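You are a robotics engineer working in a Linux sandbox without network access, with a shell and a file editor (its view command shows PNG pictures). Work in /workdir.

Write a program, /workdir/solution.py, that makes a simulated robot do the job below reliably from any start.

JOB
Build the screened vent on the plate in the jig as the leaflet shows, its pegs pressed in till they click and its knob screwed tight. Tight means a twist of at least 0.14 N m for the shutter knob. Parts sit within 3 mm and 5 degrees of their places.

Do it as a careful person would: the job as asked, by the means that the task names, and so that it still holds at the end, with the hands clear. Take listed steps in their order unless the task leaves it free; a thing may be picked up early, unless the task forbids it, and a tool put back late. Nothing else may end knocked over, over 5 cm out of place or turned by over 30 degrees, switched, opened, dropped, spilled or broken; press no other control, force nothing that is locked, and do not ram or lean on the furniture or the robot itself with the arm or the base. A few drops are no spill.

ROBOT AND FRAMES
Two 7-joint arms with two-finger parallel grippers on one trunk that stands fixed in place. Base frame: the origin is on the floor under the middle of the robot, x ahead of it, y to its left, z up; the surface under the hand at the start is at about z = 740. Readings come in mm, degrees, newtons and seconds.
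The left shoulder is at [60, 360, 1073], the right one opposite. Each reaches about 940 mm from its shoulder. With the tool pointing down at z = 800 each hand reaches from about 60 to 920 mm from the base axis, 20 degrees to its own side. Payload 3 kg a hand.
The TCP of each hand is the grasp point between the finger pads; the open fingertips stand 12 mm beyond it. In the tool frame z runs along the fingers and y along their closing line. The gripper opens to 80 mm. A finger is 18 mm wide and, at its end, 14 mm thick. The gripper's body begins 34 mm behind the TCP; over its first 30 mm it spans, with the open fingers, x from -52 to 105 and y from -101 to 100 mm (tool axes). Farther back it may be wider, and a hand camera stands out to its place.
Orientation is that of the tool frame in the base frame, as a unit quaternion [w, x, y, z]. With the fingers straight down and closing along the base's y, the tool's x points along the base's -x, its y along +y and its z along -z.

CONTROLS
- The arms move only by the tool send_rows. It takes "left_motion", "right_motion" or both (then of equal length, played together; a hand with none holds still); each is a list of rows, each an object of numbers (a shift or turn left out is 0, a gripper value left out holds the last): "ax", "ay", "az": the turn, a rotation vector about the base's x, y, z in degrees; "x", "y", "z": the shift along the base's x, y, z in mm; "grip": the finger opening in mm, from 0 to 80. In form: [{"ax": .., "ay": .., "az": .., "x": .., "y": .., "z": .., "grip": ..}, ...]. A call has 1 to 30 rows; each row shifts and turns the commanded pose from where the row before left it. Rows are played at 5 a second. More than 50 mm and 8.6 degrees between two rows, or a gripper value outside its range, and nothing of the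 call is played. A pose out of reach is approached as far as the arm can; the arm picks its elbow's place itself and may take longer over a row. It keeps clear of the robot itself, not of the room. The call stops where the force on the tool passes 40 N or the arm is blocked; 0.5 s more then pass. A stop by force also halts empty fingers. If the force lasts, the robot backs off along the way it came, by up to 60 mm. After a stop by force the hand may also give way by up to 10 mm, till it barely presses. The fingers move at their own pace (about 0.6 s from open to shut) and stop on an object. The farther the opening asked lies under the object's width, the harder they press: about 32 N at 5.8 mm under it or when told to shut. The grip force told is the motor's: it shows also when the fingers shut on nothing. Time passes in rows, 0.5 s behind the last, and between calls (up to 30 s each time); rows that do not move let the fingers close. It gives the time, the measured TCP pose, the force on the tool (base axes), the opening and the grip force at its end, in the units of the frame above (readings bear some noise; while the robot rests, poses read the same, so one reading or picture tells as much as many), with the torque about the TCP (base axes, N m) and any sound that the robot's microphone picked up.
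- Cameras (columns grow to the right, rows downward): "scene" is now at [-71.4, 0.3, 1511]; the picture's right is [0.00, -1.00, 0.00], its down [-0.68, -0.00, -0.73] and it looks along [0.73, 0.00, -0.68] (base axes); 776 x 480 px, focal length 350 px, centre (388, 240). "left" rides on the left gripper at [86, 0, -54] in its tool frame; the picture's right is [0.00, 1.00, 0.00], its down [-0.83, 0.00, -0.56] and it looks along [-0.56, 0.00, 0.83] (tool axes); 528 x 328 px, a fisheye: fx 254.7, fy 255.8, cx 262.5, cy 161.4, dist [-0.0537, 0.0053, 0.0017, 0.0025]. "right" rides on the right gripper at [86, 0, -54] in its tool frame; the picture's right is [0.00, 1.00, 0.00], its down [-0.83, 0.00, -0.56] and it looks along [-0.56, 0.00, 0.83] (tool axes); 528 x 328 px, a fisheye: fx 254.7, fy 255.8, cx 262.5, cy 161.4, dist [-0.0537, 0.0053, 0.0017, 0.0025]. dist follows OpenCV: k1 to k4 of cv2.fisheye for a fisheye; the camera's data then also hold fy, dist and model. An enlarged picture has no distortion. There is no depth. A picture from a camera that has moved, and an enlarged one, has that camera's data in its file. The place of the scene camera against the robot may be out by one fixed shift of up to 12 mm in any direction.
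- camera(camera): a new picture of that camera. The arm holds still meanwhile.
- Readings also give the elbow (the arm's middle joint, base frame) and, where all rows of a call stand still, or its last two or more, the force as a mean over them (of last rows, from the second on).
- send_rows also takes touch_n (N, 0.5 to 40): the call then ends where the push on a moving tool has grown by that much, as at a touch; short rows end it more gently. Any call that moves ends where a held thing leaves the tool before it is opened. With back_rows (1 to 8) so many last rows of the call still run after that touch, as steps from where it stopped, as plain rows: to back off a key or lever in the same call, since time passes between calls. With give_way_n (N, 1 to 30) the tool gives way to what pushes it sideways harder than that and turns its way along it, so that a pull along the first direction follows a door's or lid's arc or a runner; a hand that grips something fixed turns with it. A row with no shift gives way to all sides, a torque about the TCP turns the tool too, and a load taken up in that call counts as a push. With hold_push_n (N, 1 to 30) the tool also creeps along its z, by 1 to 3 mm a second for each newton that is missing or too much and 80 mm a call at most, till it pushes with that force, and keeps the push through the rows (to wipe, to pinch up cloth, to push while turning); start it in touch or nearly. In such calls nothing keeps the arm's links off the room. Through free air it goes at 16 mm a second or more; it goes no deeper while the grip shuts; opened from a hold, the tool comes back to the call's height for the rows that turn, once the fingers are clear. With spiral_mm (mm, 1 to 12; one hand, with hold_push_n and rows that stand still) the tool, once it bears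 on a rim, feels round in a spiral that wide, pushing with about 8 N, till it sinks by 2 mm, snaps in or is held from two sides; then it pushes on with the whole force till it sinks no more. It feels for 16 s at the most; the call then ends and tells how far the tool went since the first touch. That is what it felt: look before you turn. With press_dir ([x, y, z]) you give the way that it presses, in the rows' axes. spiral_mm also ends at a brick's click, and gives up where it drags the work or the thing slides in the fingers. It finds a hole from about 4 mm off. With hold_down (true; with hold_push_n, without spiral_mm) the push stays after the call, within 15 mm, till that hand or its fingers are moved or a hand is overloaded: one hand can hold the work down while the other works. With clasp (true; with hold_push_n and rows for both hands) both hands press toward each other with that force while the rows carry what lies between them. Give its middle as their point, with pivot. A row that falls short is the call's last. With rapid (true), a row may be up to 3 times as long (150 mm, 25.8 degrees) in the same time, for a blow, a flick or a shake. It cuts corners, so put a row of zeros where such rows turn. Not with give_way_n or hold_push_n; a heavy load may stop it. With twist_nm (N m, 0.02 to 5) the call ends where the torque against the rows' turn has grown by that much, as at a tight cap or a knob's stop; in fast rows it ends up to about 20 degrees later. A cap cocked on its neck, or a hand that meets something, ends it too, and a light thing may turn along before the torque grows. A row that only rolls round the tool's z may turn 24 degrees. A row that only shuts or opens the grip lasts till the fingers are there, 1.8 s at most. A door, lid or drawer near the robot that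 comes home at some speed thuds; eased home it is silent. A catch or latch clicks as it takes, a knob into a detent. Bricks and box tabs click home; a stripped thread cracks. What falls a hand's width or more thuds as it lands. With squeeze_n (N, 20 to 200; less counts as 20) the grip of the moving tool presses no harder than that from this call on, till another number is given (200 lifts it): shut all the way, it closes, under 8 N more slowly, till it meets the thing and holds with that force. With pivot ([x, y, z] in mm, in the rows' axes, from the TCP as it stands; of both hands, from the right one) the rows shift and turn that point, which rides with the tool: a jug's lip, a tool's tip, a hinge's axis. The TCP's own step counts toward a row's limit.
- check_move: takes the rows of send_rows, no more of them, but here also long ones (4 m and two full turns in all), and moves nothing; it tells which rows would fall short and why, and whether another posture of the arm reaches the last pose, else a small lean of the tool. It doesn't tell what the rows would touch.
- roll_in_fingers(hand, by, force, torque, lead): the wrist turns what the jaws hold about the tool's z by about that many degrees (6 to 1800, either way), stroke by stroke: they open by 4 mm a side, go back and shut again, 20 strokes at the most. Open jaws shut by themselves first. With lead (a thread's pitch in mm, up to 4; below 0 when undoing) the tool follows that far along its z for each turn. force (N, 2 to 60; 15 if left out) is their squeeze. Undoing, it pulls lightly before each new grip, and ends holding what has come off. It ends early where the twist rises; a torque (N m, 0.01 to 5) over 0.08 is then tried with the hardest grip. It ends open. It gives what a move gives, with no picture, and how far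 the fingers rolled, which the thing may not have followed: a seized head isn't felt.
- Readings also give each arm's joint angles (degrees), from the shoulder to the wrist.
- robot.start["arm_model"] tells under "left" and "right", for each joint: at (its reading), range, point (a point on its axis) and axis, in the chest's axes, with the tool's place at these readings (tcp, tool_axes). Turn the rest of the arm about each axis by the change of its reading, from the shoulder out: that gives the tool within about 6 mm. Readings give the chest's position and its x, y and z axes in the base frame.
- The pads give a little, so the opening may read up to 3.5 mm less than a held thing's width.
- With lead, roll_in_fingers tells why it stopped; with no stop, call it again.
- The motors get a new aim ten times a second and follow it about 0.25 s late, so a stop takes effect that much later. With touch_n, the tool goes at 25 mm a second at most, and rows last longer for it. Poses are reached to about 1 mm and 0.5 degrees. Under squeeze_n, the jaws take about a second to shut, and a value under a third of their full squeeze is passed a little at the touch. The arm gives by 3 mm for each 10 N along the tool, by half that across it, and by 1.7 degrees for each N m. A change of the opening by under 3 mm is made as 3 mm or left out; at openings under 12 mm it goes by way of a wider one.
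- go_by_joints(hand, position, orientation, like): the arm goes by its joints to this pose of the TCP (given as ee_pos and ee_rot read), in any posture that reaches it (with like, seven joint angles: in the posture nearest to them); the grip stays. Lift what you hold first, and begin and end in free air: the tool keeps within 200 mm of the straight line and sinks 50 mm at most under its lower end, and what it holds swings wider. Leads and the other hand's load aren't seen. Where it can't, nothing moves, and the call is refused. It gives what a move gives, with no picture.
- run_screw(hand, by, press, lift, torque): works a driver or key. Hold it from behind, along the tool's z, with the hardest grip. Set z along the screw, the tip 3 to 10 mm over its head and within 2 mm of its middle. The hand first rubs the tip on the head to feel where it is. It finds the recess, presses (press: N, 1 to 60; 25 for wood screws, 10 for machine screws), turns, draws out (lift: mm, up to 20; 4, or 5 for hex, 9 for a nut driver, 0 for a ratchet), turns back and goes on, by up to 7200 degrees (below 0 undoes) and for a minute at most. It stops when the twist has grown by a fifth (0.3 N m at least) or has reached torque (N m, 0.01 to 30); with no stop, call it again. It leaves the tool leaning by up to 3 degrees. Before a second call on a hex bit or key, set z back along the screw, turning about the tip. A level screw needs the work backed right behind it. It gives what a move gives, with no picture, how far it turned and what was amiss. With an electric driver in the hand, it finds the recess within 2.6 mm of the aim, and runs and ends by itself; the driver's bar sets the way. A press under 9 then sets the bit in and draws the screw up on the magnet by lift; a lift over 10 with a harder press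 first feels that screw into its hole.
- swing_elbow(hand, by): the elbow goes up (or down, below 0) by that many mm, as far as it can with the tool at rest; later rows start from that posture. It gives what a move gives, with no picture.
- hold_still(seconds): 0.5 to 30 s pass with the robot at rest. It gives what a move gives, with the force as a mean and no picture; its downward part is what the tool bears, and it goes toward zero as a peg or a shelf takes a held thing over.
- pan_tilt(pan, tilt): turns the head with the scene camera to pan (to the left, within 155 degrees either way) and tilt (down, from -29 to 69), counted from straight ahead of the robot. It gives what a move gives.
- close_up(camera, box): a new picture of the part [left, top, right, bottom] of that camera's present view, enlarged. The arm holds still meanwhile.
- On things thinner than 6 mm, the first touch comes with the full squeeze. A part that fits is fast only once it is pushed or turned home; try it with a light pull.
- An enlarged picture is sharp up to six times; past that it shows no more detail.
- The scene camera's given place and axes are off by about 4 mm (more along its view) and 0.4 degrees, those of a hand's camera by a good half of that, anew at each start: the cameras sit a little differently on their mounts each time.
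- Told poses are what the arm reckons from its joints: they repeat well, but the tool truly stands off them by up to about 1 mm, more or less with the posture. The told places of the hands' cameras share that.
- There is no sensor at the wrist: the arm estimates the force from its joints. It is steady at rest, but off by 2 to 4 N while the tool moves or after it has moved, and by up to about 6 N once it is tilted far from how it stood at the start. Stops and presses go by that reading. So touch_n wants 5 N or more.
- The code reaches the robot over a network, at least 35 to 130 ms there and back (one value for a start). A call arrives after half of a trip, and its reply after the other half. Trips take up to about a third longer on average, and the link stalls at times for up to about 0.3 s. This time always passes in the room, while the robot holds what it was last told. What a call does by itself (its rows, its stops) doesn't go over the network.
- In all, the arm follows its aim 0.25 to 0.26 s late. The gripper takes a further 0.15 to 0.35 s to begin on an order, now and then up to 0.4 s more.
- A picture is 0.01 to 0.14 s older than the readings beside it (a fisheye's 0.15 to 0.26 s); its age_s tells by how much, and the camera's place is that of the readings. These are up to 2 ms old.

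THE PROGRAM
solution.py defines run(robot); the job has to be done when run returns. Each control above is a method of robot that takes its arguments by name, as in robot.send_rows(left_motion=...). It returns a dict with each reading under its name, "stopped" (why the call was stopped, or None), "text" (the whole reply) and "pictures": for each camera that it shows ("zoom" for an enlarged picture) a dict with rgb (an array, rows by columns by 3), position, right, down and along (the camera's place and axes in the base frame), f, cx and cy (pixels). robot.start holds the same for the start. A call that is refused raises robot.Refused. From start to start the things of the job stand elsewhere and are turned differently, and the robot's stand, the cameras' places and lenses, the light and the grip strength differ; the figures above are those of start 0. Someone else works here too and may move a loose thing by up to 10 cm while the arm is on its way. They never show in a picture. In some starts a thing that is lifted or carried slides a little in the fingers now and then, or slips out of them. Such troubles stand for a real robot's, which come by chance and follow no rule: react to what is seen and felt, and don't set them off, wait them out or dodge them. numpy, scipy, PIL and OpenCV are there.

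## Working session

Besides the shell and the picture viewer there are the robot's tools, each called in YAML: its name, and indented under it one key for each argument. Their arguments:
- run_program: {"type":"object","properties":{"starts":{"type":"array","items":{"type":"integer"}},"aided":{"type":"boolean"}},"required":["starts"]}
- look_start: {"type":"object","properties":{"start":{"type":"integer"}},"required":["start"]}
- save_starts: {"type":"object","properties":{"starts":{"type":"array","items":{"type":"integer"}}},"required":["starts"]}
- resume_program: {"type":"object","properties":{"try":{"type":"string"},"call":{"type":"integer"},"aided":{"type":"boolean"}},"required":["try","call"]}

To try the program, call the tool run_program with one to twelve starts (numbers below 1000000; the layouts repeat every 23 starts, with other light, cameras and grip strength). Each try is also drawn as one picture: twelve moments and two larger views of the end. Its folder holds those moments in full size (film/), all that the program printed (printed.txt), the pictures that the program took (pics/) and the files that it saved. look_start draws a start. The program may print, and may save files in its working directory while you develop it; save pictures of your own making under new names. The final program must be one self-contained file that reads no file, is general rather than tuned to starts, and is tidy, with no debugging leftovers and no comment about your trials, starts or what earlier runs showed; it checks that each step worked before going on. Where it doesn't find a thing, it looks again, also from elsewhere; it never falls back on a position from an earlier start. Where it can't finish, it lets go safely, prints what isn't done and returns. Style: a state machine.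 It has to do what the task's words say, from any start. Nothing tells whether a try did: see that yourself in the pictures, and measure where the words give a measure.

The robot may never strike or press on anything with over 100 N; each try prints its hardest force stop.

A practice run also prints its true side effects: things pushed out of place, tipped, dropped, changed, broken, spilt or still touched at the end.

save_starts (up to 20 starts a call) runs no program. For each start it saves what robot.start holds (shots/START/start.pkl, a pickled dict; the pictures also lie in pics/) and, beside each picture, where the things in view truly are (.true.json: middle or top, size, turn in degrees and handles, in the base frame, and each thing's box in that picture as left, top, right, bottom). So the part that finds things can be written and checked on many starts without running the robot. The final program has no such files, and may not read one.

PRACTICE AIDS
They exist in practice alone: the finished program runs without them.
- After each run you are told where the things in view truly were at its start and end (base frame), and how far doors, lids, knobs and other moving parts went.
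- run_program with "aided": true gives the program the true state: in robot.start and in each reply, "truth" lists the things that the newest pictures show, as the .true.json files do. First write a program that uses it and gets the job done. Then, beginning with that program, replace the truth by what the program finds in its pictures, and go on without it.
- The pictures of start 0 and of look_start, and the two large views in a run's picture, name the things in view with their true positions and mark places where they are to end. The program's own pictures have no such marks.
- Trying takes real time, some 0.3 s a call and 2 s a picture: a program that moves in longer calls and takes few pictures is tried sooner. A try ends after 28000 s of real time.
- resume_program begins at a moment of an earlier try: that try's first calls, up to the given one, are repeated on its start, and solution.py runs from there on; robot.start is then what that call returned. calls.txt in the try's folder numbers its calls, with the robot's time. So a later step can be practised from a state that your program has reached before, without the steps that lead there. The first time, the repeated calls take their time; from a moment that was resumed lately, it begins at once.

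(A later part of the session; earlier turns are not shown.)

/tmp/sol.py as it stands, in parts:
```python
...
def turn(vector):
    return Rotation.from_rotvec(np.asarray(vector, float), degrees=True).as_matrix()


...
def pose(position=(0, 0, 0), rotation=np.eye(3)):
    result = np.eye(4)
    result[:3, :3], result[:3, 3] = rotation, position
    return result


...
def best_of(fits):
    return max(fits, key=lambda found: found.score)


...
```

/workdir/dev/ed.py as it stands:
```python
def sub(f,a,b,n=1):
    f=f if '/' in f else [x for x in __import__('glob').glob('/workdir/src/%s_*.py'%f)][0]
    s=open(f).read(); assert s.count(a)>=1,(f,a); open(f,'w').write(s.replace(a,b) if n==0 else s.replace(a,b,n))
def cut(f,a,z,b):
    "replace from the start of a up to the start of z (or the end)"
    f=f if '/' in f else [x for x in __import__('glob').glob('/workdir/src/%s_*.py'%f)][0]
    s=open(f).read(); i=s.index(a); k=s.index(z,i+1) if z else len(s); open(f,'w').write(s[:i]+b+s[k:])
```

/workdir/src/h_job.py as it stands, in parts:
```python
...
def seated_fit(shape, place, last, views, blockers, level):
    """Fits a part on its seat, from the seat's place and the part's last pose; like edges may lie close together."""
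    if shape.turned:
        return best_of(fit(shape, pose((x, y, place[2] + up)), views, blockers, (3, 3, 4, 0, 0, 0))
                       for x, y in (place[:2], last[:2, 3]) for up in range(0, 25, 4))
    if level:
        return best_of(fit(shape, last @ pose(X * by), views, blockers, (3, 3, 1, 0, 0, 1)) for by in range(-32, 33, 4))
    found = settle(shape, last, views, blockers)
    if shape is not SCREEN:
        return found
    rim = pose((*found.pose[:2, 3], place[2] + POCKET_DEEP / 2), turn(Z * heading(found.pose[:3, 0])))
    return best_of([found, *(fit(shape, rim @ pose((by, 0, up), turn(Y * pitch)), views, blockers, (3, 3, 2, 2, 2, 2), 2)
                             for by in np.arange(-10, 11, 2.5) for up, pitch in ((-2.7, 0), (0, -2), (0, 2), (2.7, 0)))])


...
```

```bash
cd /workdir && cat src/a_geometry.py src/b_shapes.py src/c_vision.py
```

```text
"""Builds the screened vent on the plate in the jig: screen, shutter, two guides, four pegs, knob.

Things are found by fitting their edges in enlarged pictures. Grasps are chosen by reach and clearance.
Lengths are in mm and angles in degrees; a pose is a 4 x 4 matrix.
"""
import collections
import contextlib
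import enum
import itertools
from typing import NamedTuple

import cv2
import numpy as np
from scipy import fft, ndimage
from scipy.spatial.transform import Rotation

# ---------------------------------------------------------------- geometry

X, Y, Z = np.eye(3)


def unit(v):
    return v / np.maximum(np.linalg.norm(v, axis=-1, keepdims=True), 1e-9)


def turn(vector):
    return Rotation.from_rotvec(np.asarray(vector, float), degrees=True).as_matrix()


def turn_vector(rotation):
    return Rotation.from_matrix(rotation).as_rotvec(degrees=True)


def pose(position=(0, 0, 0), rotation=np.eye(3)):
    result = np.eye(4)
    result[:3, :3], result[:3, 3] = rotation, position
    return result


def inverse(t):
    return pose(-t[:3, :3].T @ t[:3, 3], t[:3, :3].T)


def apply(t, points):
    return np.asarray(points, float) @ t[:3, :3].T + t[:3, 3]


def shifted(t, shift):
    return pose(t[:3, 3] + shift, t[:3, :3])


def turned(t, vector, about):
    """The pose turned by a rotation vector about a point."""
    rotation = turn(vector)
    return pose(about + rotation @ (t[:3, 3] - about), rotation @ t[:3, :3])


def raised(poses, by):
    return pose(Z * by) @ poses


def dot(a, b):
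    return np.sum(a * b, -1, keepdims=True)


def heading(v):
    return np.degrees(np.arctan2(v[..., 1], v[..., 0]))


def direction(angle):
    return np.array([np.cos(np.radians(angle)), np.sin(np.radians(angle)), 0.0])


def wrap(angle):
    return (angle + 180) % 360 - 180


def angle_between(a, b):
    return np.degrees(np.arccos(np.clip(unit(a) @ unit(b), -1, 1)))


def least_turn(a, b):
    """The smallest rotation vector that brings direction a to direction b."""
    return unit(np.cross(a, b)) * angle_between(a, b)


def between(a, b, shares, spin=0):
    """Poses on the way from a to b: a turn about the vertical (spin adds whole turns) and a tilt, side by side."""
    z, w = Rotation.from_matrix(b[:3, :3] @ a[:3, :3].T).as_quat()[2:]
    yaw = wrap(2 * np.degrees(np.arctan2(z, w))) + 360 * spin
    tilt = turn_vector(turn(-Z * yaw) @ b[:3, :3] @ a[:3, :3].T)
    shares = np.reshape(shares, (-1, 1))
    poses = np.tile(np.eye(4), (len(shares), 1, 1))
    poses[:, :3, :3] = turn(shares * Z * yaw) @ turn(shares * tilt) @ a[:3, :3]
    poses[:, :3, 3] = a[:3, 3] + shares * (b[:3, 3] - a[:3, 3])
    return poses


def steps(poses):
    """The shifts and rotation vectors from each pose to the next."""
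    poses = np.asarray(poses)
    return np.diff(poses[:, :3, 3], axis=0), turn_vector(poses[1:, :3, :3] @ poses[:-1, :3, :3].transpose(0, 2, 1))


def apart(a, b):
    """Distance and angle between two poses."""
    return tuple(float(np.linalg.norm(step)) for step in steps([a, b]))


class Boxes:
    """Oriented boxes: middles, axes (as columns) and half sizes."""

    def __init__(self, middle, axes, half):
        self.middle, self.axes, self.half = middle, axes, half

    @classmethod
    def spanning(cls, *spans):
        """Upright boxes, each given as (x0, x1, y0, y1, z0, z1)."""
        spans = np.array(spans, float).reshape(-1, 3, 2)
        return cls(spans.mean(2), np.tile(np.eye(3), (len(spans), 1, 1)), np.abs(np.diff(spans)[..., 0]) / 2)

    def __len__(self):
        return len(self.middle)

    def __getitem__(self, which):
        return Boxes(self.middle[which], self.axes[which], self.half[which])

    def __add__(self, other):
        return Boxes(*(np.concatenate(pair) for pair in
                       ((self.middle, other.middle), (self.axes, other.axes), (self.half, other.half))))

    def at(self, t):
        return Boxes(apply(t, self.middle), t[:3, :3] @ self.axes, self.half)

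    def grown(self, by):
        return Boxes(self.middle, self.axes, self.half + by)

    def corners(self):
        signs = np.array(list(itertools.product((-1, 1), repeat=3)))
        return self.middle[:, None] + np.einsum("bij,bkj->bki", self.axes, signs * self.half[:, None])

    def local(self, points):
        return np.einsum("pbi,bij->pbj", np.reshape(points, (-1, 1, 3)) - self.middle, self.axes)

    def distance(self, points):
        """Distance of every point from every box."""
        return np.linalg.norm(np.maximum(np.abs(self.local(points)) - self.half, 0), axis=2)

    def hide(self, points, eye):
        """Which of the points lie behind a box as seen from the eye."""
        start = self.local(points)
        way = self.local(eye) - start
        way[np.abs(way) < 1e-9] = 1e-9
        a, b = (-self.half - start) / way, (self.half - start) / way
        enter, leave = np.minimum(a, b).max(2), np.maximum(a, b).min(2)
        return ((enter < leave) & (leave > 0) & (enter < 1)).any(1)

    def clearance(self, poses, others, horizon=30.0):
        """For each pose of these boxes, their least separation from the others, at most the horizon."""
        poses = np.reshape(poses, (-1, 4, 4))
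        middle = (np.einsum("kij,bj->kbi", poses[:, :3, :3], self.middle) + poses[:, None, :3, 3]).reshape(-1, 3)
        axes = (poses[:, None, :3, :3] @ self.axes).reshape(-1, 3, 3)
        half = np.tile(self.half, (len(poses), 1))
        extent = np.einsum("bij,bj->bi", np.abs(axes), half)
        other_extent = np.einsum("bij,bj->bi", np.abs(others.axes), others.half)
        rough = (np.abs(middle[:, None] - others.middle) - extent[:, None] - other_extent).max(2)
        mine, theirs = np.nonzero(rough < horizon)
        a, b = axes[mine].transpose(0, 2, 1), others.axes[theirs].transpose(0, 2, 1)
        tests = unit(np.concatenate([a, b, np.cross(a[:, :, None], b[:, None]).reshape(-1, 9, 3)], 1))
        gap = (np.abs(tests @ (middle[mine] - others.middle[theirs])[..., None])
               - np.abs(tests @ axes[mine]) @ half[mine, :, None]
               - np.abs(tests @ others.axes[theirs]) @ others.half[theirs, :, None])[..., 0]
        gap[np.linalg.norm(tests, axis=2) < 0.5] = -np.inf
        least = np.full(len(poses), float(horizon))
        np.minimum.at(least, mine // len(self), gap.max(1))
        return least


NOTHING = Boxes.spanning()


# ---------------------------------------------------------------- shapes


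def line(a, b, spacing=3.0):
    """Points along an edge, with its direction."""
    a, b = np.array(a, float), np.array(b, float)
    count = max(2, int(np.linalg.norm(b - a) / spacing))
    points = a + (b - a) * ((np.arange(count) + 0.5) / count)[:, None]
    return np.hstack([points, np.tile(unit(b - a), (count, 1))])


def rectangle(x0, x1, y0, y1, z, spacing=3.0):
    corners = [(x0, y0, z), (x1, y0, z), (x1, y1, z), (x0, y1, z)]
    return np.vstack([line(corners[i - 1], corners[i], spacing) for i in range(4)])


def ring(x, y, z, radius, count=16):
    angles = np.arange(count) * 2 * np.pi / count
    c, s, zero = np.cos(angles), np.sin(angles), np.zeros(count)
    return np.stack([x + radius * c, y + radius * s, z + zero, -s, c, zero], 1)


def block(x0, x1, y0, y1, z0, z1, spacing=3.0):
    return np.vstack([rectangle(x0, x1, y0, y1, z, spacing) for z in (z0, z1)]
                     + [line((x, y, z0), (x, y, z1), spacing) for x in (x0, x1) for y in (y0, y1)])


class Shape:
    """A rigid thing: the boxes that hold it, its edges, and the (z, radius) profile of a turned part of it."""

    def __init__(self, name, boxes, edges=(), profile=(), screens=None):
        self.name, self.boxes = name, boxes
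        self.edges = np.vstack([np.zeros((0, 6)), *edges])
        self.profile = np.reshape(profile, (-1, 2)).astype(float)
        self.turned = len(self.profile) > 0
        self.screens = (boxes if screens is None else screens).grown(-0.15)
        self.radius = np.linalg.norm(boxes.corners(), axis=2).max()

    def outline(self, eye):
        """The points and directions of the edges that show from an eye in the shape's own frame."""
        edges = np.vstack([self.edges, *self._turned_edges(eye)])
        hidden = self.screens.hide(edges[:, :3], eye)
        if self.turned:
            rays = edges[:, None, :3] + unit(eye - edges[:, :3])[:, None] * np.geomspace(0.7, 45, 22)[:, None]
            radius = np.interp(rays[..., 2], *self.profile.T, left=0, right=0)
            hidden |= (np.hypot(rays[..., 0], rays[..., 1]) < radius - 0.12).any(1)
        return edges[~hidden, :3], edges[~hidden, 3:]

    def _turned_edges(self, eye):
        """The rings that are sharp or lie on the silhouette, and the silhouette's lines between them."""
        normals = np.vstack([(-1, 0), unit(np.diff(self.profile, axis=0))[:, ::-1] * [-1, 1], (1, 0)])
        for (z, radius), below, above in zip(self.profile, normals, normals[1:]):
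            edge = ring(0, 0, z, radius, int(radius * 4) + 4)
            sight = np.column_stack([np.full(len(edge), eye[2] - z), edge[:, :2] @ eye[:2] / radius - radius])
            yield edge[((sight @ below) * (sight @ above) < 0) | (below @ above < 0.5)]
        for (z0, r0), (z1, r1) in zip(self.profile, self.profile[1:]):
            cosine = (r0 + (r1 - r0) / (z1 - z0) * (eye[2] - z0)) / max(np.hypot(*eye[:2]), 1e-6)
            if abs(cosine) < 1 and z1 - z0 > 1:
                for side in (-1, 1):
                    out = direction(heading(eye) + side * np.degrees(np.arccos(cosine)))
                    yield line(out * r0 + Z * z0, out * r1 + Z * z1, 1.2)


SIDES = (-1, 1)
SLOTS = (-57.5, -23.7, 23.7, 57.5)
HOLE_X, HOLE_Y = 43.0, 85.0
SCREEN_THICK, SHUTTER_THICK, STUD_HIGH, GUIDE_THICK = 5.0, 11.0, 11.0, 18.0
GUIDE_HOLE = 3.5
PEG_HEAD, PEG_LONG = 12.0, 42.0
KNOB_HIGH = 37.0

# The jig's frame lies in the middle of the plate's top, x across the plate and away from the robot.
PLATE_HIGH = 28.0
POSTS = [span for a in SIDES for b in SIDES for span in
         ((a * 57.8, a * 70, b * 70, b * 122.3, -16, 10), (a * 29.5, a * 70, b * 110.3, b * 122.3, -16, 10))]
JIG = Shape(
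    "jig",
    Boxes.spanning((-88, 88, -140, 140, -PLATE_HIGH, -16), (-57.5, 57.5, -110, 110, -16, 0), *POSTS),
    [rectangle(-57.5, 57.5, -110, 110, 0), rectangle(-88, 88, -140, 140, -16, 6),
     rectangle(-23.6, 23.6, -75.6, 75.6, 0)]
    + [ring(a * HOLE_X, b * HOLE_Y, 0, 4.1) for a in SIDES for b in SIDES]
    + [rectangle(-17.8, 17.8, y - 7.8, y + 7.8, -5.5) for y in SLOTS],
    screens=Boxes.spanning((-88, 88, -140, 140, -PLATE_HIGH, -16), *POSTS,
                           *[(a * 23.6, a * 57.5, -110, 110, -16, 0) for a in SIDES],
                           *[(-57.5, 57.5, b * 75.6, b * 110, -16, 0) for b in SIDES]))

# The other frames lie in the middle of the thing's underside, x along its length.
RACK = Shape("rack", Boxes.spanning((-85, 85, -14, 14, 0, 28), (-100, 100, -14, 14, 0, 6)),
             [rectangle(-85, 85, -14, 14, 28), rectangle(-100, 100, -14, 14, 6)]
             + [ring(x, 0, 28, 4.6, 10) for x in (-67.5, -22.5, 22.5, 67.5)])
STAND = Shape("stand", Boxes.spanning((-80, 80, -45, 45, 0, 5), *[(-72, 72, a * 24, a * 36, 5, 14) for a in SIDES]),
              [rectangle(-80, 80, -45, 45, 5)] + [rectangle(-72, 72, a * 24, a * 36, 14, 6) for a in SIDES])
LEAFLET_LEAN = pose(rotation=turn(Y * 26))
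LEAFLET = Shape("leaflet", Boxes.spanning((-8, 8, -212, 212, 0, 300)).at(LEAFLET_LEAN),
                [line(*apply(LEAFLET_LEAN, [(0, y0, z0), (0, y1, z1)]), 5) for y0, z0, y1, z1 in
                 [(-202, 0, 202, 0), (-194, 7, 194, 7), (-194, 136, 194, 136)]
                 + [(y, 7, y, 136) for y in (-202, -194, -97, 0, 97, 194, 202)]], screens=NOTHING)
SCREEN = Shape("screen", Boxes.spanning((-75, 75, -23, 23, 0, SCREEN_THICK)),
               [block(-75, 75, -23, 23, 0, SCREEN_THICK), rectangle(-70, 70, -18, 18, SCREEN_THICK)])
SHUTTER = Shape("shutter",
                Boxes.spanning((-85, 85, -27, 27, 0, SHUTTER_THICK),
                               (-3, 3, -3, 3, SHUTTER_THICK, SHUTTER_THICK + STUD_HIGH)),
                [block(-85, 85, -27, 27, 0, SHUTTER_THICK)]
                + [rectangle(x - 8, x + 8, -18, 18, SHUTTER_THICK) for x in SLOTS])
GUIDE = Shape("guide", Boxes.spanning((-110, 110, -18, 18, 0, GUIDE_THICK)),
              [rectangle(-109.7, 109.7, -17.65, 17.65, GUIDE_THICK), line((-110, 18, 0), (110, 18, 0)),
               line((-102, -18, 11.3), (102, -18, 11.3))]
              + [line((x, y, 0), (x, y, GUIDE_THICK)) for x in (-110, 110) for y in (-18, 18)]
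              + [line((x, -18, 0), (x, 18, 0)) for x in (-110, 110)]
              + [ring(a * HOLE_Y, GUIDE_HOLE, GUIDE_THICK, 4.5, 24) for a in SIDES])
KNOB = Shape("knob", Boxes.spanning((-11, 11, -11, 11, 0, 18), (-15.5, 15.5, -15.5, 15.5, 18, KNOB_HIGH)),
             profile=[(0, 11), (17, 10), (22.5, 15.5), (33.5, 15.5), (KNOB_HIGH, 11)], screens=NOTHING)

# A peg's frame lies in the middle of its head, z pointing away from its tip.
PEG_TIP = PEG_LONG - PEG_HEAD / 2
PEG = Shape("peg", Boxes.spanning((-8, 8, -8, 8, -6, 6), (-4, 4, -4, 4, -PEG_TIP, -6)),
            profile=[(-PEG_TIP, 2.6), (1.6 - PEG_TIP, 4), (-6.01, 4), (-6, 8), (3.6, 8), (6, 5.6)], screens=NOTHING)
PARTS = SCREEN, SHUTTER, GUIDE, KNOB, PEG

GUIDE_X = 39.5
GUIDE_SEATS = [pose(X * side * GUIDE_X, turn(Z * -side * 90)) for side in SIDES]
JIG_WITH_GUIDES = Shape(
    "jig with guides", sum((GUIDE.boxes.at(seat) for seat in GUIDE_SEATS), JIG.screens.grown(0.15)),
    [JIG.edges] + [np.hstack([apply(seat, GUIDE.edges[:, :3]), GUIDE.edges[:, 3:] @ seat[:3, :3].T])
                   for seat in GUIDE_SEATS])

# The hand's shapes are given in the tool frame.
CAMERA_MOUNT = pose((85.6, 0, -55), turn(Y * -34.23) @ np.column_stack([Y, -X, Z]))
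PALM = Boxes.spanning((-20, 20, -102, 102, -50, -34), (-31, 31, -104, 104, -125, -50), (-53, -28, -18, 18, -85, -44))
WRIST = Boxes.spanning((-50, 50, -85, 85, -190, -113), (-70, 70, -70, 70, -290, -190))
CAMERA_BODY = (Boxes.spanning((-15, 15, -14, 14, -27, 0)).at(CAMERA_MOUNT)
               + Boxes.spanning((20, 80, -6, 6, -98, -68)))


def finger_boxes(gap):
    steps = ((8.8, 0, 14, -6.4, 9), (6, 0, 14, 9, 11.5), (10, 7, 20, -15, -6.4), (10.5, 10, 25.5, -36, -15))
    return Boxes.spanning(*[(-wide, wide, side * (gap / 2 + y0), side * (gap / 2 + y1), z0, z1)
                            for wide, y0, y1, z0, z1 in steps for side in SIDES])


def hand_boxes(gap):
    return finger_boxes(gap) + PALM + WRIST + CAMERA_BODY


def finger_shape(gap):
    """The edges of the fingertips, in the frame of the hand's camera."""
    ends = np.array([((8.75, 0.5, -6.3), (8.75, 7.3, -6.3)), ((-8.75, 0.5, -6.3), (-8.75, 7.3, -6.3)),
                     ((7.7, 8.22, -6.3), (-7.7, 8.22, -6.3)), ((8.7, 9.2, -5.8), (8.7, 9.2, 6.7)),
                     ((8.2, 0.5, 9.1), (8.2, 12, 9.1)), ((8.7, 14.04, -5.8), (8.7, 14.04, 6.7))]) + Y * gap / 2
    seen = inverse(CAMERA_MOUNT)
    return Shape("fingers", finger_boxes(gap).at(seen),
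                 [line(*apply(seen, pair * [1, side, 1]), 0.5) for pair in ends for side in SIDES], screens=NOTHING)

# ---------------------------------------------------------------- vision


def sample(image, uv):
    """The picture's values at the points uv; zero outside it."""
    uv = (uv - 0.5).astype(np.float32)
    return cv2.remap(image, uv[..., 0], uv[..., 1], cv2.INTER_LINEAR)


def edge_field(shade):
    """Per pixel: the strength of the sharp edge there, how sure it is, and its doubled normal angle."""
    def slopes(blur):
        smooth = cv2.GaussianBlur(shade, (0, 0), blur)
        return cv2.Sobel(smooth, -1, 1, 0, ksize=1, scale=0.5), cv2.Sobel(smooth, -1, 0, 1, ksize=1, scale=0.5)

    fx, fy, cx, cy = np.array([*slopes(1.1), *slopes(4.0)]) / (cv2.GaussianBlur(shade, (0, 0), 5.0) + 24)
    hx, hy = fx - cx, fy - cy
    xx, yy, xy = (fx * hx).mean(2), (fy * hy).mean(2), (fx * hy + fy * hx).mean(2)
    strength = np.sqrt(np.maximum(xx + yy, 0))
    noise = 3.0 * np.percentile(strength[strength > 0], 40) + 0.002 if strength.any() else 1.0
    size = np.hypot(xx - yy, xy) + 1e-12
    return np.dstack([strength, strength ** 2 / (strength ** 2 + noise ** 2), (xx - yy) / size, xy / size]
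                     ).astype(np.float32)


class View:
    """An enlarged picture, its camera's pose, and the boxes of the robot that stand in it."""

    def __init__(self, picture, camera, blockers=NOTHING, tool=None):
        self.shade = picture["rgb"].astype(np.float32)
        self.f, self.centre = picture["f"], np.array([picture["cx"], picture["cy"]])
        self.size = np.array(self.shade.shape[1::-1])
        self.camera, self.blockers, self.tool = camera, blockers, tool
        self.field = edge_field(self.shade)

    @property
    def eye(self):
        return self.camera[:3, 3]

    def project(self, points):
        local = (points - self.eye) @ self.camera[:3, :3]
        return self.centre + self.f * local[..., :2] / np.maximum(local[..., 2:], 1e-3)

    def shows(self, points, blockers=NOTHING):
        uv = self.project(points)
        return ((uv > 4) & (uv < self.size - 4)).all(1) & ~(self.blockers + blockers).hide(points, self.eye)

    def outline(self, shape, t, blockers):
        """The shape's edge points that show, with their directions."""
        points, ways = shape.outline(apply(inverse(t), self.eye))
        points, ways = apply(t, points), ways @ t[:3, :3].T
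        shown = self.shows(points, blockers)
        return points[shown], ways[shown]

    def edges_near(self, points, ways, middle, reach, keep=4):
        """For each edge point, the nearest picture edges along its normal and how a small motion shifts it.

        Gives their offsets (px), their weights, the offset's change with a shift and a turn about the middle,
        and the normals.
        """
        uv = self.project(points)
        along = unit(self.project(points + 0.2 * ways) - uv)
        normal = along[:, ::-1] * [-1, 1]
        local = (points - self.eye) @ self.camera[:3, :3]
        slope = np.column_stack([normal, -(normal * local[:, :2]).sum(1) / local[:, 2]]) * self.f / local[:, 2:]
        slope = slope @ self.camera[:3, :3].T
        change = np.hstack([slope, np.radians(np.cross(points - middle, slope))])
        steps = np.arange(-reach - 1, reach + 1.1)
        across = uv[:, None] + steps[:, None] * normal[:, None]
        field = np.mean([sample(self.field, across + side * along[:, None]) for side in (-1.5, 0, 1.5)], 0)
        match = (field[..., 2] * (normal[:, :1] ** 2 - normal[:, 1:] ** 2)
                 + field[..., 3] * 2 * normal[:, :1] * normal[:, 1:])
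        before, here, after = field[:, :-2, 0], field[:, 1:-1, 0], field[:, 2:, 0]
        weight = ((here > before) & (here >= after)) * (field[..., 1] * np.maximum(match, 0) ** 3)[:, 1:-1]
        offset = steps[1:-1] + np.clip(0.5 * (before - after) / np.minimum(before - 2 * here + after, -1e-9), -1, 1)
        best = np.argsort(-weight, 1)[:, :keep]
        return np.take_along_axis(offset, best, 1), np.take_along_axis(weight, best, 1), change, normal


class Fit(NamedTuple):
    """A fitted pose and how much of the edges was found: in the mean over their directions, and over their points."""
    pose: np.ndarray
    score: float = 0.0
    share: float = 0.0


def fit(shape, start, views, blockers=NOTHING, freedom=(5, 5, 5, 5, 5, 5), reach=3.0, axes=np.eye(3)):
    """Moves the shape from the start until its edges lie on those in the views.

    Freedom is how far it is expected to move along and about the axes, reach how far off an edge may lie.
    """
    t, moved = start, np.zeros(6)
    both = np.kron(np.eye(2), axes)
    prior = both / np.square(np.maximum(freedom, 1e-3)) @ both.T
    for share in (1.0, 0.45, 0.2, 0.0):
        found = []
        for view in views:
            points, ways = view.outline(shape, t, blockers)
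            if len(points):
                scale = view.f / np.mean((points - view.eye) @ view.camera[:3, 2])
                span = max(share * reach * scale, 2.5)
                found.append((*view.edges_near(points, ways, t[:3, 3], int(min(span, 60)) + 2),
                              np.full(len(points), span)))
        if not found:
            return Fit(start)
        offset, weight, change, normals, span = (np.concatenate(part) for part in zip(*found))
        step = np.zeros(6)
        for narrowing in np.geomspace(0.55, 0.3, 6):
            width = (span * narrowing)[:, None]
            near = weight * np.exp(-0.5 * ((offset - (change @ step)[:, None]) / width) ** 2)
            belief = near / (near.sum(1, keepdims=True) + 0.15) / (2 * width ** 2)
            stiffness = change.T @ (change * belief.sum(1)[:, None]) + prior
            step = np.linalg.solve(stiffness, change.T @ (belief * offset).sum(1) - prior @ moved)
        t, moved = shifted(turned(t, step[3:], t[:3, 3]), step[:3]), moved + step
    hit = (weight * np.exp(-0.5 * ((offset - (change @ step)[:, None]) / 1.2) ** 2)).max(1)
    spread = np.linalg.det(normals.T * hit @ normals) / np.linalg.det(normals.T @ normals + 3 * np.eye(2))
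    return Fit(t, np.sqrt(max(spread, 0)), hit.sum() / (len(hit) + 3))


def detect(shape, view, poses, middle, half, height, cell, blockers=NOTHING, count=4):
    """Slides the shape, in each of the given poses, over a level area; gives the best places with their scores."""
    fine = max(1, int(round(cell * view.f / np.linalg.norm(np.append(middle[:2], height) - view.eye))))
    cells = (2 * (np.array(half) + shape.radius) / cell).astype(int)
    corner = middle[:2] - cells * cell / 2

    def grid(split):
        gx, gy = np.meshgrid(*(corner[i] + (np.arange(cells[i] * split) + 0.5) * cell / split for i in (0, 1)))
        return np.dstack([gx, gy, np.full_like(gx, height)])

    uv = view.project(grid(fine))
    level = cv2.remap(view.shade, *(uv - 0.5).astype(np.float32).transpose(2, 0, 1), cv2.INTER_LINEAR,
                      borderMode=cv2.BORDER_REPLICATE)
    edges = edge_field(level)
    edges = cv2.resize(edges[..., 2:] * edges[..., 1:2], tuple(cells), interpolation=cv2.INTER_AREA)
    edges = cv2.GaussianBlur(edges, (0, 0), 0.7)
    mask = np.ones(view.shade.shape[:2], np.uint8)
    for corners in (view.blockers + blockers).grown(0.8).corners():
        outline = np.clip(view.project(corners), -8000, 8000).astype(np.int32)
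        cv2.fillConvexPoly(mask, cv2.convexHull(outline), 0)
    edges *= sample(mask, view.project(grid(1)))[..., None]
    size = [fft.next_fast_len(n) for n in edges.shape[:2]]
    spectrum = fft.fft2(edges[..., 0] + 1j * edges[..., 1], size)

    best, which = np.zeros(size), np.zeros(size, int)
    for index, t in enumerate(poses):
        t = shifted(t, np.append(middle[:2], 0))
        points, ways = shape.outline(apply(inverse(t), view.eye))
        ends = apply(t, np.stack([points, points + 0.2 * ways])) - view.eye
        ends = (view.eye + ends * (height - view.eye[2]) / ends[..., 2:])[..., :2]
        way = unit(ends[1] - ends[0])
        column, row = np.round((ends[0] - middle[:2]) / cell).astype(int).T
        stencil = np.zeros(size, np.complex64)
        np.add.at(stencil, (row % size[0], column % size[1]), -(way[:, 0] + 1j * way[:, 1]) ** 2 / len(way))
        score = fft.ifft2(spectrum * fft.fft2(stencil).conj()).real
        which[score > best] = index
        best = np.maximum(best, score)

    rows, columns = np.nonzero((best == ndimage.maximum_filter(best, int(10 / cell) | 1)) & (best > 0))
    places = corner + (np.column_stack([columns, rows]) + 0.5) * cell
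    inside = np.nonzero((np.abs(places - middle[:2]) <= half).all(1))[0]
    inside = inside[np.argsort(-best[rows[inside], columns[inside]])[:count]]
    return [(best[rows[i], columns[i]], shifted(poses[which[rows[i], columns[i]]], np.append(places[i], 0)))
            for i in inside]



def best_of(fits):
    return max(fits, key=lambda found: found.score)
```

```bash
cd /workdir && PYTHONPATH=dev python - <<'E'
from ed import *
sub('h','''    return best_of([found, *(fit(shape, rim @ pose((by, 0, up), turn(Y * pitch)), views, blockers, (3, 3, 2, 2, 2, 2), 2)
                             for by in np.arange(-10, 11, 2.5) for up, pitch in ((-2.7, 0), (0, -2), (0, 2), (2.7, 0)))])
''','''    starts = [rim @ pose((by, 0, up), turn(Y * pitch))
              for by in np.arange(-10, 11, 2.5) for up, pitch in ((-2.7, 0), (0, -2), (0, 2), (2.7, 0))]
    return best_of([found, *(fit(shape, t, views, blockers, (3, 3, 2, 2, 2, 2), 2) for t in starts)])
''')
E
python dev/build.py /tmp/sol_test.py; dev/stub; cat solution.py; nproc
```

```text
1956 lines
import sys; sys.path.insert(0,'/workdir/dev')
from harness import *
def run(robot): go(robot)
2
```

run_program:
  starts: [14]
  aided: true

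```text
start 14: the program ran to its end; ended at 1535 s after 733 calls; force stops 0; side effects: none; picture: runs/034_start14/film.png
truly, at the start (base frame, mm): insect screen middle [810.0, 188.0, 756.0], turned 0.0 degrees; slotted shutter middle [793.0, 361.0, 759.0], turned -88.0 degrees; rebated guide middle [768.0, -341.0, 749.0], turned 179.0 degrees; rebated guide middle [602.0, -240.0, 749.0], turned 79.0 degrees; headed peg middle [584.0, 124.0, 747.0], turned 143.0 degrees; headed peg middle [559.0, 65.0, 747.0], turned 167.0 degrees; headed peg middle [680.0, 266.0, 747.0], turned 80.0 degrees; headed peg middle [718.0, -151.0, 754.0], turned -174.0 degrees; shutter knob middle [564.0, -39.0, 758.0], turned 77.0 degrees
truly, at the end (base frame, mm): insect screen middle [810.0, -31.0, 765.0], turned -90.0 degrees; slotted shutter middle [810.0, -30.0, 779.0], turned 90.0 degrees; rebated guide middle [770.0, -30.0, 777.0], turned 90.0 degrees; rebated guide middle [850.0, -30.0, 777.0], turned -90.0 degrees; headed peg middle [853.0, 54.0, 777.0], turned 99.0 degrees; headed peg middle [767.0, -116.0, 777.0], turned -110.0 degrees; headed peg middle [767.0, 54.0, 778.0], turned 166.0 degrees; headed peg middle [853.0, -116.0, 777.0], turned 174.0 degrees; shutter knob middle [810.0, -30.0, 797.0], turned 78.0 degrees
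clearing the room round the jig: the fingers missed the peg
The vent is built.
```

```bash
cd /workdir && dev/st 034; W=170 dev/lg 034_start14 0 260 | grep -v -E "seen [12]|lack|height|held" | head -120
```

```text
034_start14: 0:SURVEY 125:SCREEN [J127] 153 167 172:SHUTTER 194 199:CLEAR [T209] 245 263 263:FAR_GUIDE 288 294:NEAR_GUIDE 332 337:PEGS 360 371 376 399 410 421 426 447 459 464 503 516 522 522:KNOB 551 560:TIGHTEN 683:CHECK 698 
 0 STATE SURVEY
 1 calibrate left
 3 calibrated 0.8
 4 calibrate right
 6 calibrated 0.78
 15 take_stock [screen<824.8 189.1 740.0 y0.5>, shutter<799.1 359.7 740.0 y-266.8 z[0.03, 0.09, 1.0]>]
 28 take_stock []
 30 measure guideNone <608.8 -240.6 740.0 y80.1>
 34 measure guideNone <774.0 -338.4 740.0 y-0.3>
 47 measure knobNone <568.4 -43.1 740.0 y-0.0>
 60 measure pegNone <601.3 123.9 748.0 y19.4 z[0.93, 0.33, 0.14]>
 64 measure pegNone <569.7 46.4 748.0 y-69.7 z[0.34, -0.92, 0.18]>
 68 measure pegNone <691.1 252.1 748.0 y-42.9 z[0.73, -0.68, 0.12]>
 72 measure pegNone <815.9 154.3 748.0 y-185.0 z[-0.99, 0.09, 0.13]>
 74 = False 
 74 measure pegNone <660.0 277.0 748.0 y-211.6 z[-0.84, 0.52, 0.15]>
 76 = False 
 76 measure pegNone <739.5 169.4 748.0 y-181.4 z[-0.99, 0.03, 0.14]>
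 80 = False 
 82 measure pegNone <604.2 133.7 763.6 y23.3 z[0.91, 0.39, 0.14]>
 84 = False 
 86 measure pegNone <572.8 47.6 765.4 y-65.6 z[0.4, -0.88, 0.26]>
 88 = False 
 96 measure pegNone <792.2 -91.6 774.9 y-181.3 z[-0.98, 0.02, -0.2]>
 99 = False 
 121 measure pegNone <703.6 -139.6 743.0 y-217.8 z[-0.74, 0.58, -0.35]>
 125 STATE SCREEN
 127 > go_by_joints right 0 {'hand': 'right', 'position': [380.0, -540.0, 980.0], 'like': [0, 0, 0, 130, 0, 50, 0], 'orientation': [0.0, 0.0, 1.0, 0.0]} [380.6, -539.9, 9
 131 tight 0.0
 131 = plan_direct Plan 4.3 left g<-57.5 0.0 14.5 y-180.0 z[0.5, 0.0, -0.87]> op55 goal<810.9 -30.6 766.8 y-89.9> 
 131 pick screen<811.9 188.8 755.0 y-0.2> Plan 4.3 left g<-57.5 0.0 14.5 y-180.0 z[0.5, 0.0, -0.87]> op55 goal<810.9 -30.6 766.8 y-89.9>
 133 = see_thing Fit 0.79/0.77 <811.7 188.2 753.2 y-0.2> 
 135 > left 6 {'touch_n': 12} [752.4, 188.5, 779.8] F [-1.2, 2.3, 0.6] T [-0.24, 0.08, -0.02] gap 54.9 
 136 > left 8 {'touch_n': 9} [753.7, 188.2, 767.8] F [-1.9, 1.7, 0.3] T [-0.26, 0.01, -0.16] gap 54.9 
 137 = see_thing Fit 0.75/0.72 <811.0 188.0 752.8 y-0.2> 
 138 > left 4 {'touch_n': 9} [752.8, 188.3, 767.8] F [-0.9, 0.7, -0.1] T [-0.14, 0.13, -0.07] gap 54.9 
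 139 = see_thing Fit 0.75/0.73 <811.2 188.0 752.8 y-0.1> 
 140 > left 4 {'touch_n': 9} [751.8, 188.2, 768.0] F [-1.9, 1.5, 0.3] T [-0.22, 0.07, -0.1] gap 54.9 
 141 = see_thing Fit 0.75/0.73 <811.1 187.9 752.8 y-0.1> 
 147 = see_thing Fit 0.21/0.83 <810.7 -30.6 767.6 y-0.1> 
 148 > left 8 {'touch_n': 10} [810.6, 27.2, 788.5] F [-3.3, 0.1, 0.0] T [-0.19, -0.35, 0.47] gap 45.3 
 149 = see_thing Fit 0.19/0.93 <810.5 -30.6 767.4 y-0.1> 
 150 > left 12 {'touch_n': 6} [811.2, 26.9, 783.1] F [-0.4, 1.6, 0.7] T [-0.26, -0.17, 0.11] gap 45.3 stopped in row 9 (left hand): the force on the tool changed by as mu
 151 let_go left 55.00
 153 STATE SCREEN
 159 holds Fit 0.73/0.76 <812.6 -31.4 767.6 y-89.8> [2.3 0.8 5.2] plate [-0.4 -0.1 -0.1] [812.0, -31.0, 770.0] yaw-90.0 tilt0 [768.0, 773.0]
 159 plan_at <813.0 -31.3 772.7 y0.0> [screen<813.0 -31.3 767.7 y-89.8>]
 163 > right 15 {'touch_n': 6} [816.0, -29.9, 784.0] F [-0.3, 1.4, 1.0] T [-0.1, -0.01, 0.18] gap 0.0 stopped in row 11 (right hand): the force on the tool changed by as 
 165 dragged <811.8 -28.6 782.2 y30.0 z[0.18, 0.11, -0.98]> [0.7 0.7 0.1] [810.0, -30.0, 765.0] yaw-90.0 tilt0 [762.0, 767.0]
 166 rubbed <812.0 -29.1 780.7 y29.9 z[0.18, 0.1, -0.98]> [ 0.3 -0.2 2. ] [809.0, -29.0, 765.0] yaw-90.0 tilt0 [762.0, 767.0]
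 167 STATE SCREEN
 172 holds Fit 0.77/0.79 <809.4 -29.3 763.1 y-89.8 z[0.02, -0.01, 1.0]> [1.1 0.6 1.2] plate [-0.5 0.7 0.3] [809.0, -29.0, 765.0] yaw-90.0 tilt0 [762.0, 767.0]
 172 STATE SHUTTER
 179 tight 0.0
 179 = plan_direct Plan 3.6 left g<-49.4 0.0 15.7 y-180.0 z[0.5, 0.0, -0.87]> op63 goal<809.7 -30.6 768.0 y-89.9> 
 179 pick shutter<794.3 360.6 747.3 y-268.3 z[0.04, 0.09, 0.99]> Plan 3.6 left g<-49.4 0.0 15.7 y-180.0 z[0.5, 0.0, -0.87]> op63 goal<809.7 -30.6 768.0 y-89.9>
 181 = see_thing Fit 0.73/0.77 <793.7 360.8 747.3 y-268.3 z[0.04, 0.09, 0.99]> 
 183 > left 6 {'touch_n': 12} [796.3, 311.3, 779.9] F [-2.5, 0.6, 2.2] T [-0.13, -0.19, -0.19] gap 63.0 
 184 > left 9 {'touch_n': 9} [795.9, 312.9, 767.4] F [-2.1, 0.4, 0.1] T [-0.04, -0.26, -0.14] gap 63.0 
 189 = see_thing Fit 0.75/0.79 <810.1 -30.4 767.6 y-0.1> 
 190 > left 9 {'touch_n': 10} [808.5, 19.4, 785.8] F [-1.2, 1.7, -1.4] T [-0.34, -0.24, 0.19] gap 53.4 
 191 = see_thing Fit 0.06/0.87 <810.1 -30.4 767.5 y-0.1> 
 192 > left 10 {'touch_n': 6} [808.4, 19.9, 783.4] F [-1.1, 1.4, -0.5] T [-0.27, -0.18, 0.14] gap 53.4 stopped in row 7 (left hand): the force on the tool changed by as m
 192 let_go left 63.00
 194 STATE SHUTTER
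 199 holds Fit 0.74/0.75 <808.9 -30.1 767.6 y-90.1> [1.2 0.1 0.3] plate [-0.5 0.5 -0.1] [808.0, -30.0, 779.0] yaw90.0 tilt0 [768.0, 790.0]
 199 STATE CLEAR
 199 take_stock []
 203 tight 3.1
 203 = plan_by_stages Plan 5.7 right g<-7.6 0.2 -17.8 y-235.9 z[0.91, -0.25, 0.32]> op51 goal<480.0 0.0 749.7 y90.0 z[0.0, 0.92, -0.4]> 
 203 pick peg<707.8 -142.9 749.5 y-218.8 z[-0.72, 0.58, -0.4]> Plan 5.7 right g<-7.6 0.2 -17.8 y-235.9 z[0.91, -0.25, 0.32]> op51 goal<480.0 0.0 749.7 y90.0 z[0.0, 0.92, 
 205 = see_thing Fit 0.58/0.62 <708.3 -142.0 749.7 y-218.8 z[-0.72, 0.58, -0.39]> 
 207 > right 6 {'touch_n': 12} [717.3, -150.6, 775.0] F [-1.3, 1.7, -0.2] T [0.05, -0.19, 0.12] gap 51.0 
 208 > right 8 {'touch_n': 9} [718.4, -150.7, 764.3] F [0.5, 1.3, 2.6] T [-0.03, 0.02, 0.15] gap 51.0 
 209 TROUBLE the fingers missed the peg
 212 take_stock 
 245 STATE CLEAR
 245 take_stock []
 249 tight 0.0
 249 = plan_by_stages Plan 0.6 right g<-5.4 0.0 0.8 y-180.0 z[0.99, 0.0, -0.14]> op26 goal<480.0 -110.0 748.0 y-90.0 z[-0.0, -0.99, 0.14]> 
 249 pick peg<692.9 -161.3 748.0 y4.3 z[0.99, 0.07, 0.14]> Plan 0.6 right g<-5.4 0.0 0.8 y-180.0 z[0.99, 0.0, -0.14]> op26 goal<480.0 -110.0 748.0 y-90.0 z[-0.0, -0.99, 0
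 251 = see_thing Fit 0.44/0.52 <691.9 -161.2 748.5 y4.2 z[0.99, 0.07, 0.14]> 
 253 > right 6 {'touch_n': 12} [691.8, -161.9, 765.7] F [0.4, 1.3, -0.4] T [-0.13, -0.02, 0.23] gap 26.4 
 254 > right 8 {'touch_n': 9} [692.0, -160.9, 754.0] F [-0.2, 1.1, -0.5] T [-0.1, 0.02, 0.2] gap 26.4 
 257 set_down Plan 0.6 right g<-5.4 0.0 0.8 y-180.0 z[0.99, 0.0, -0.14]> op26 goal<480.0 -110.0 748.0 y-90.0 z[-0.0, -0.99, 0.14]>
 260 > right 7 {'touch_n': 12} [479.8, -111.2, 760.4] F [0.5, 0.7, 0.1] T [0.08, 0.07, 0.09] gap 14.7 
```

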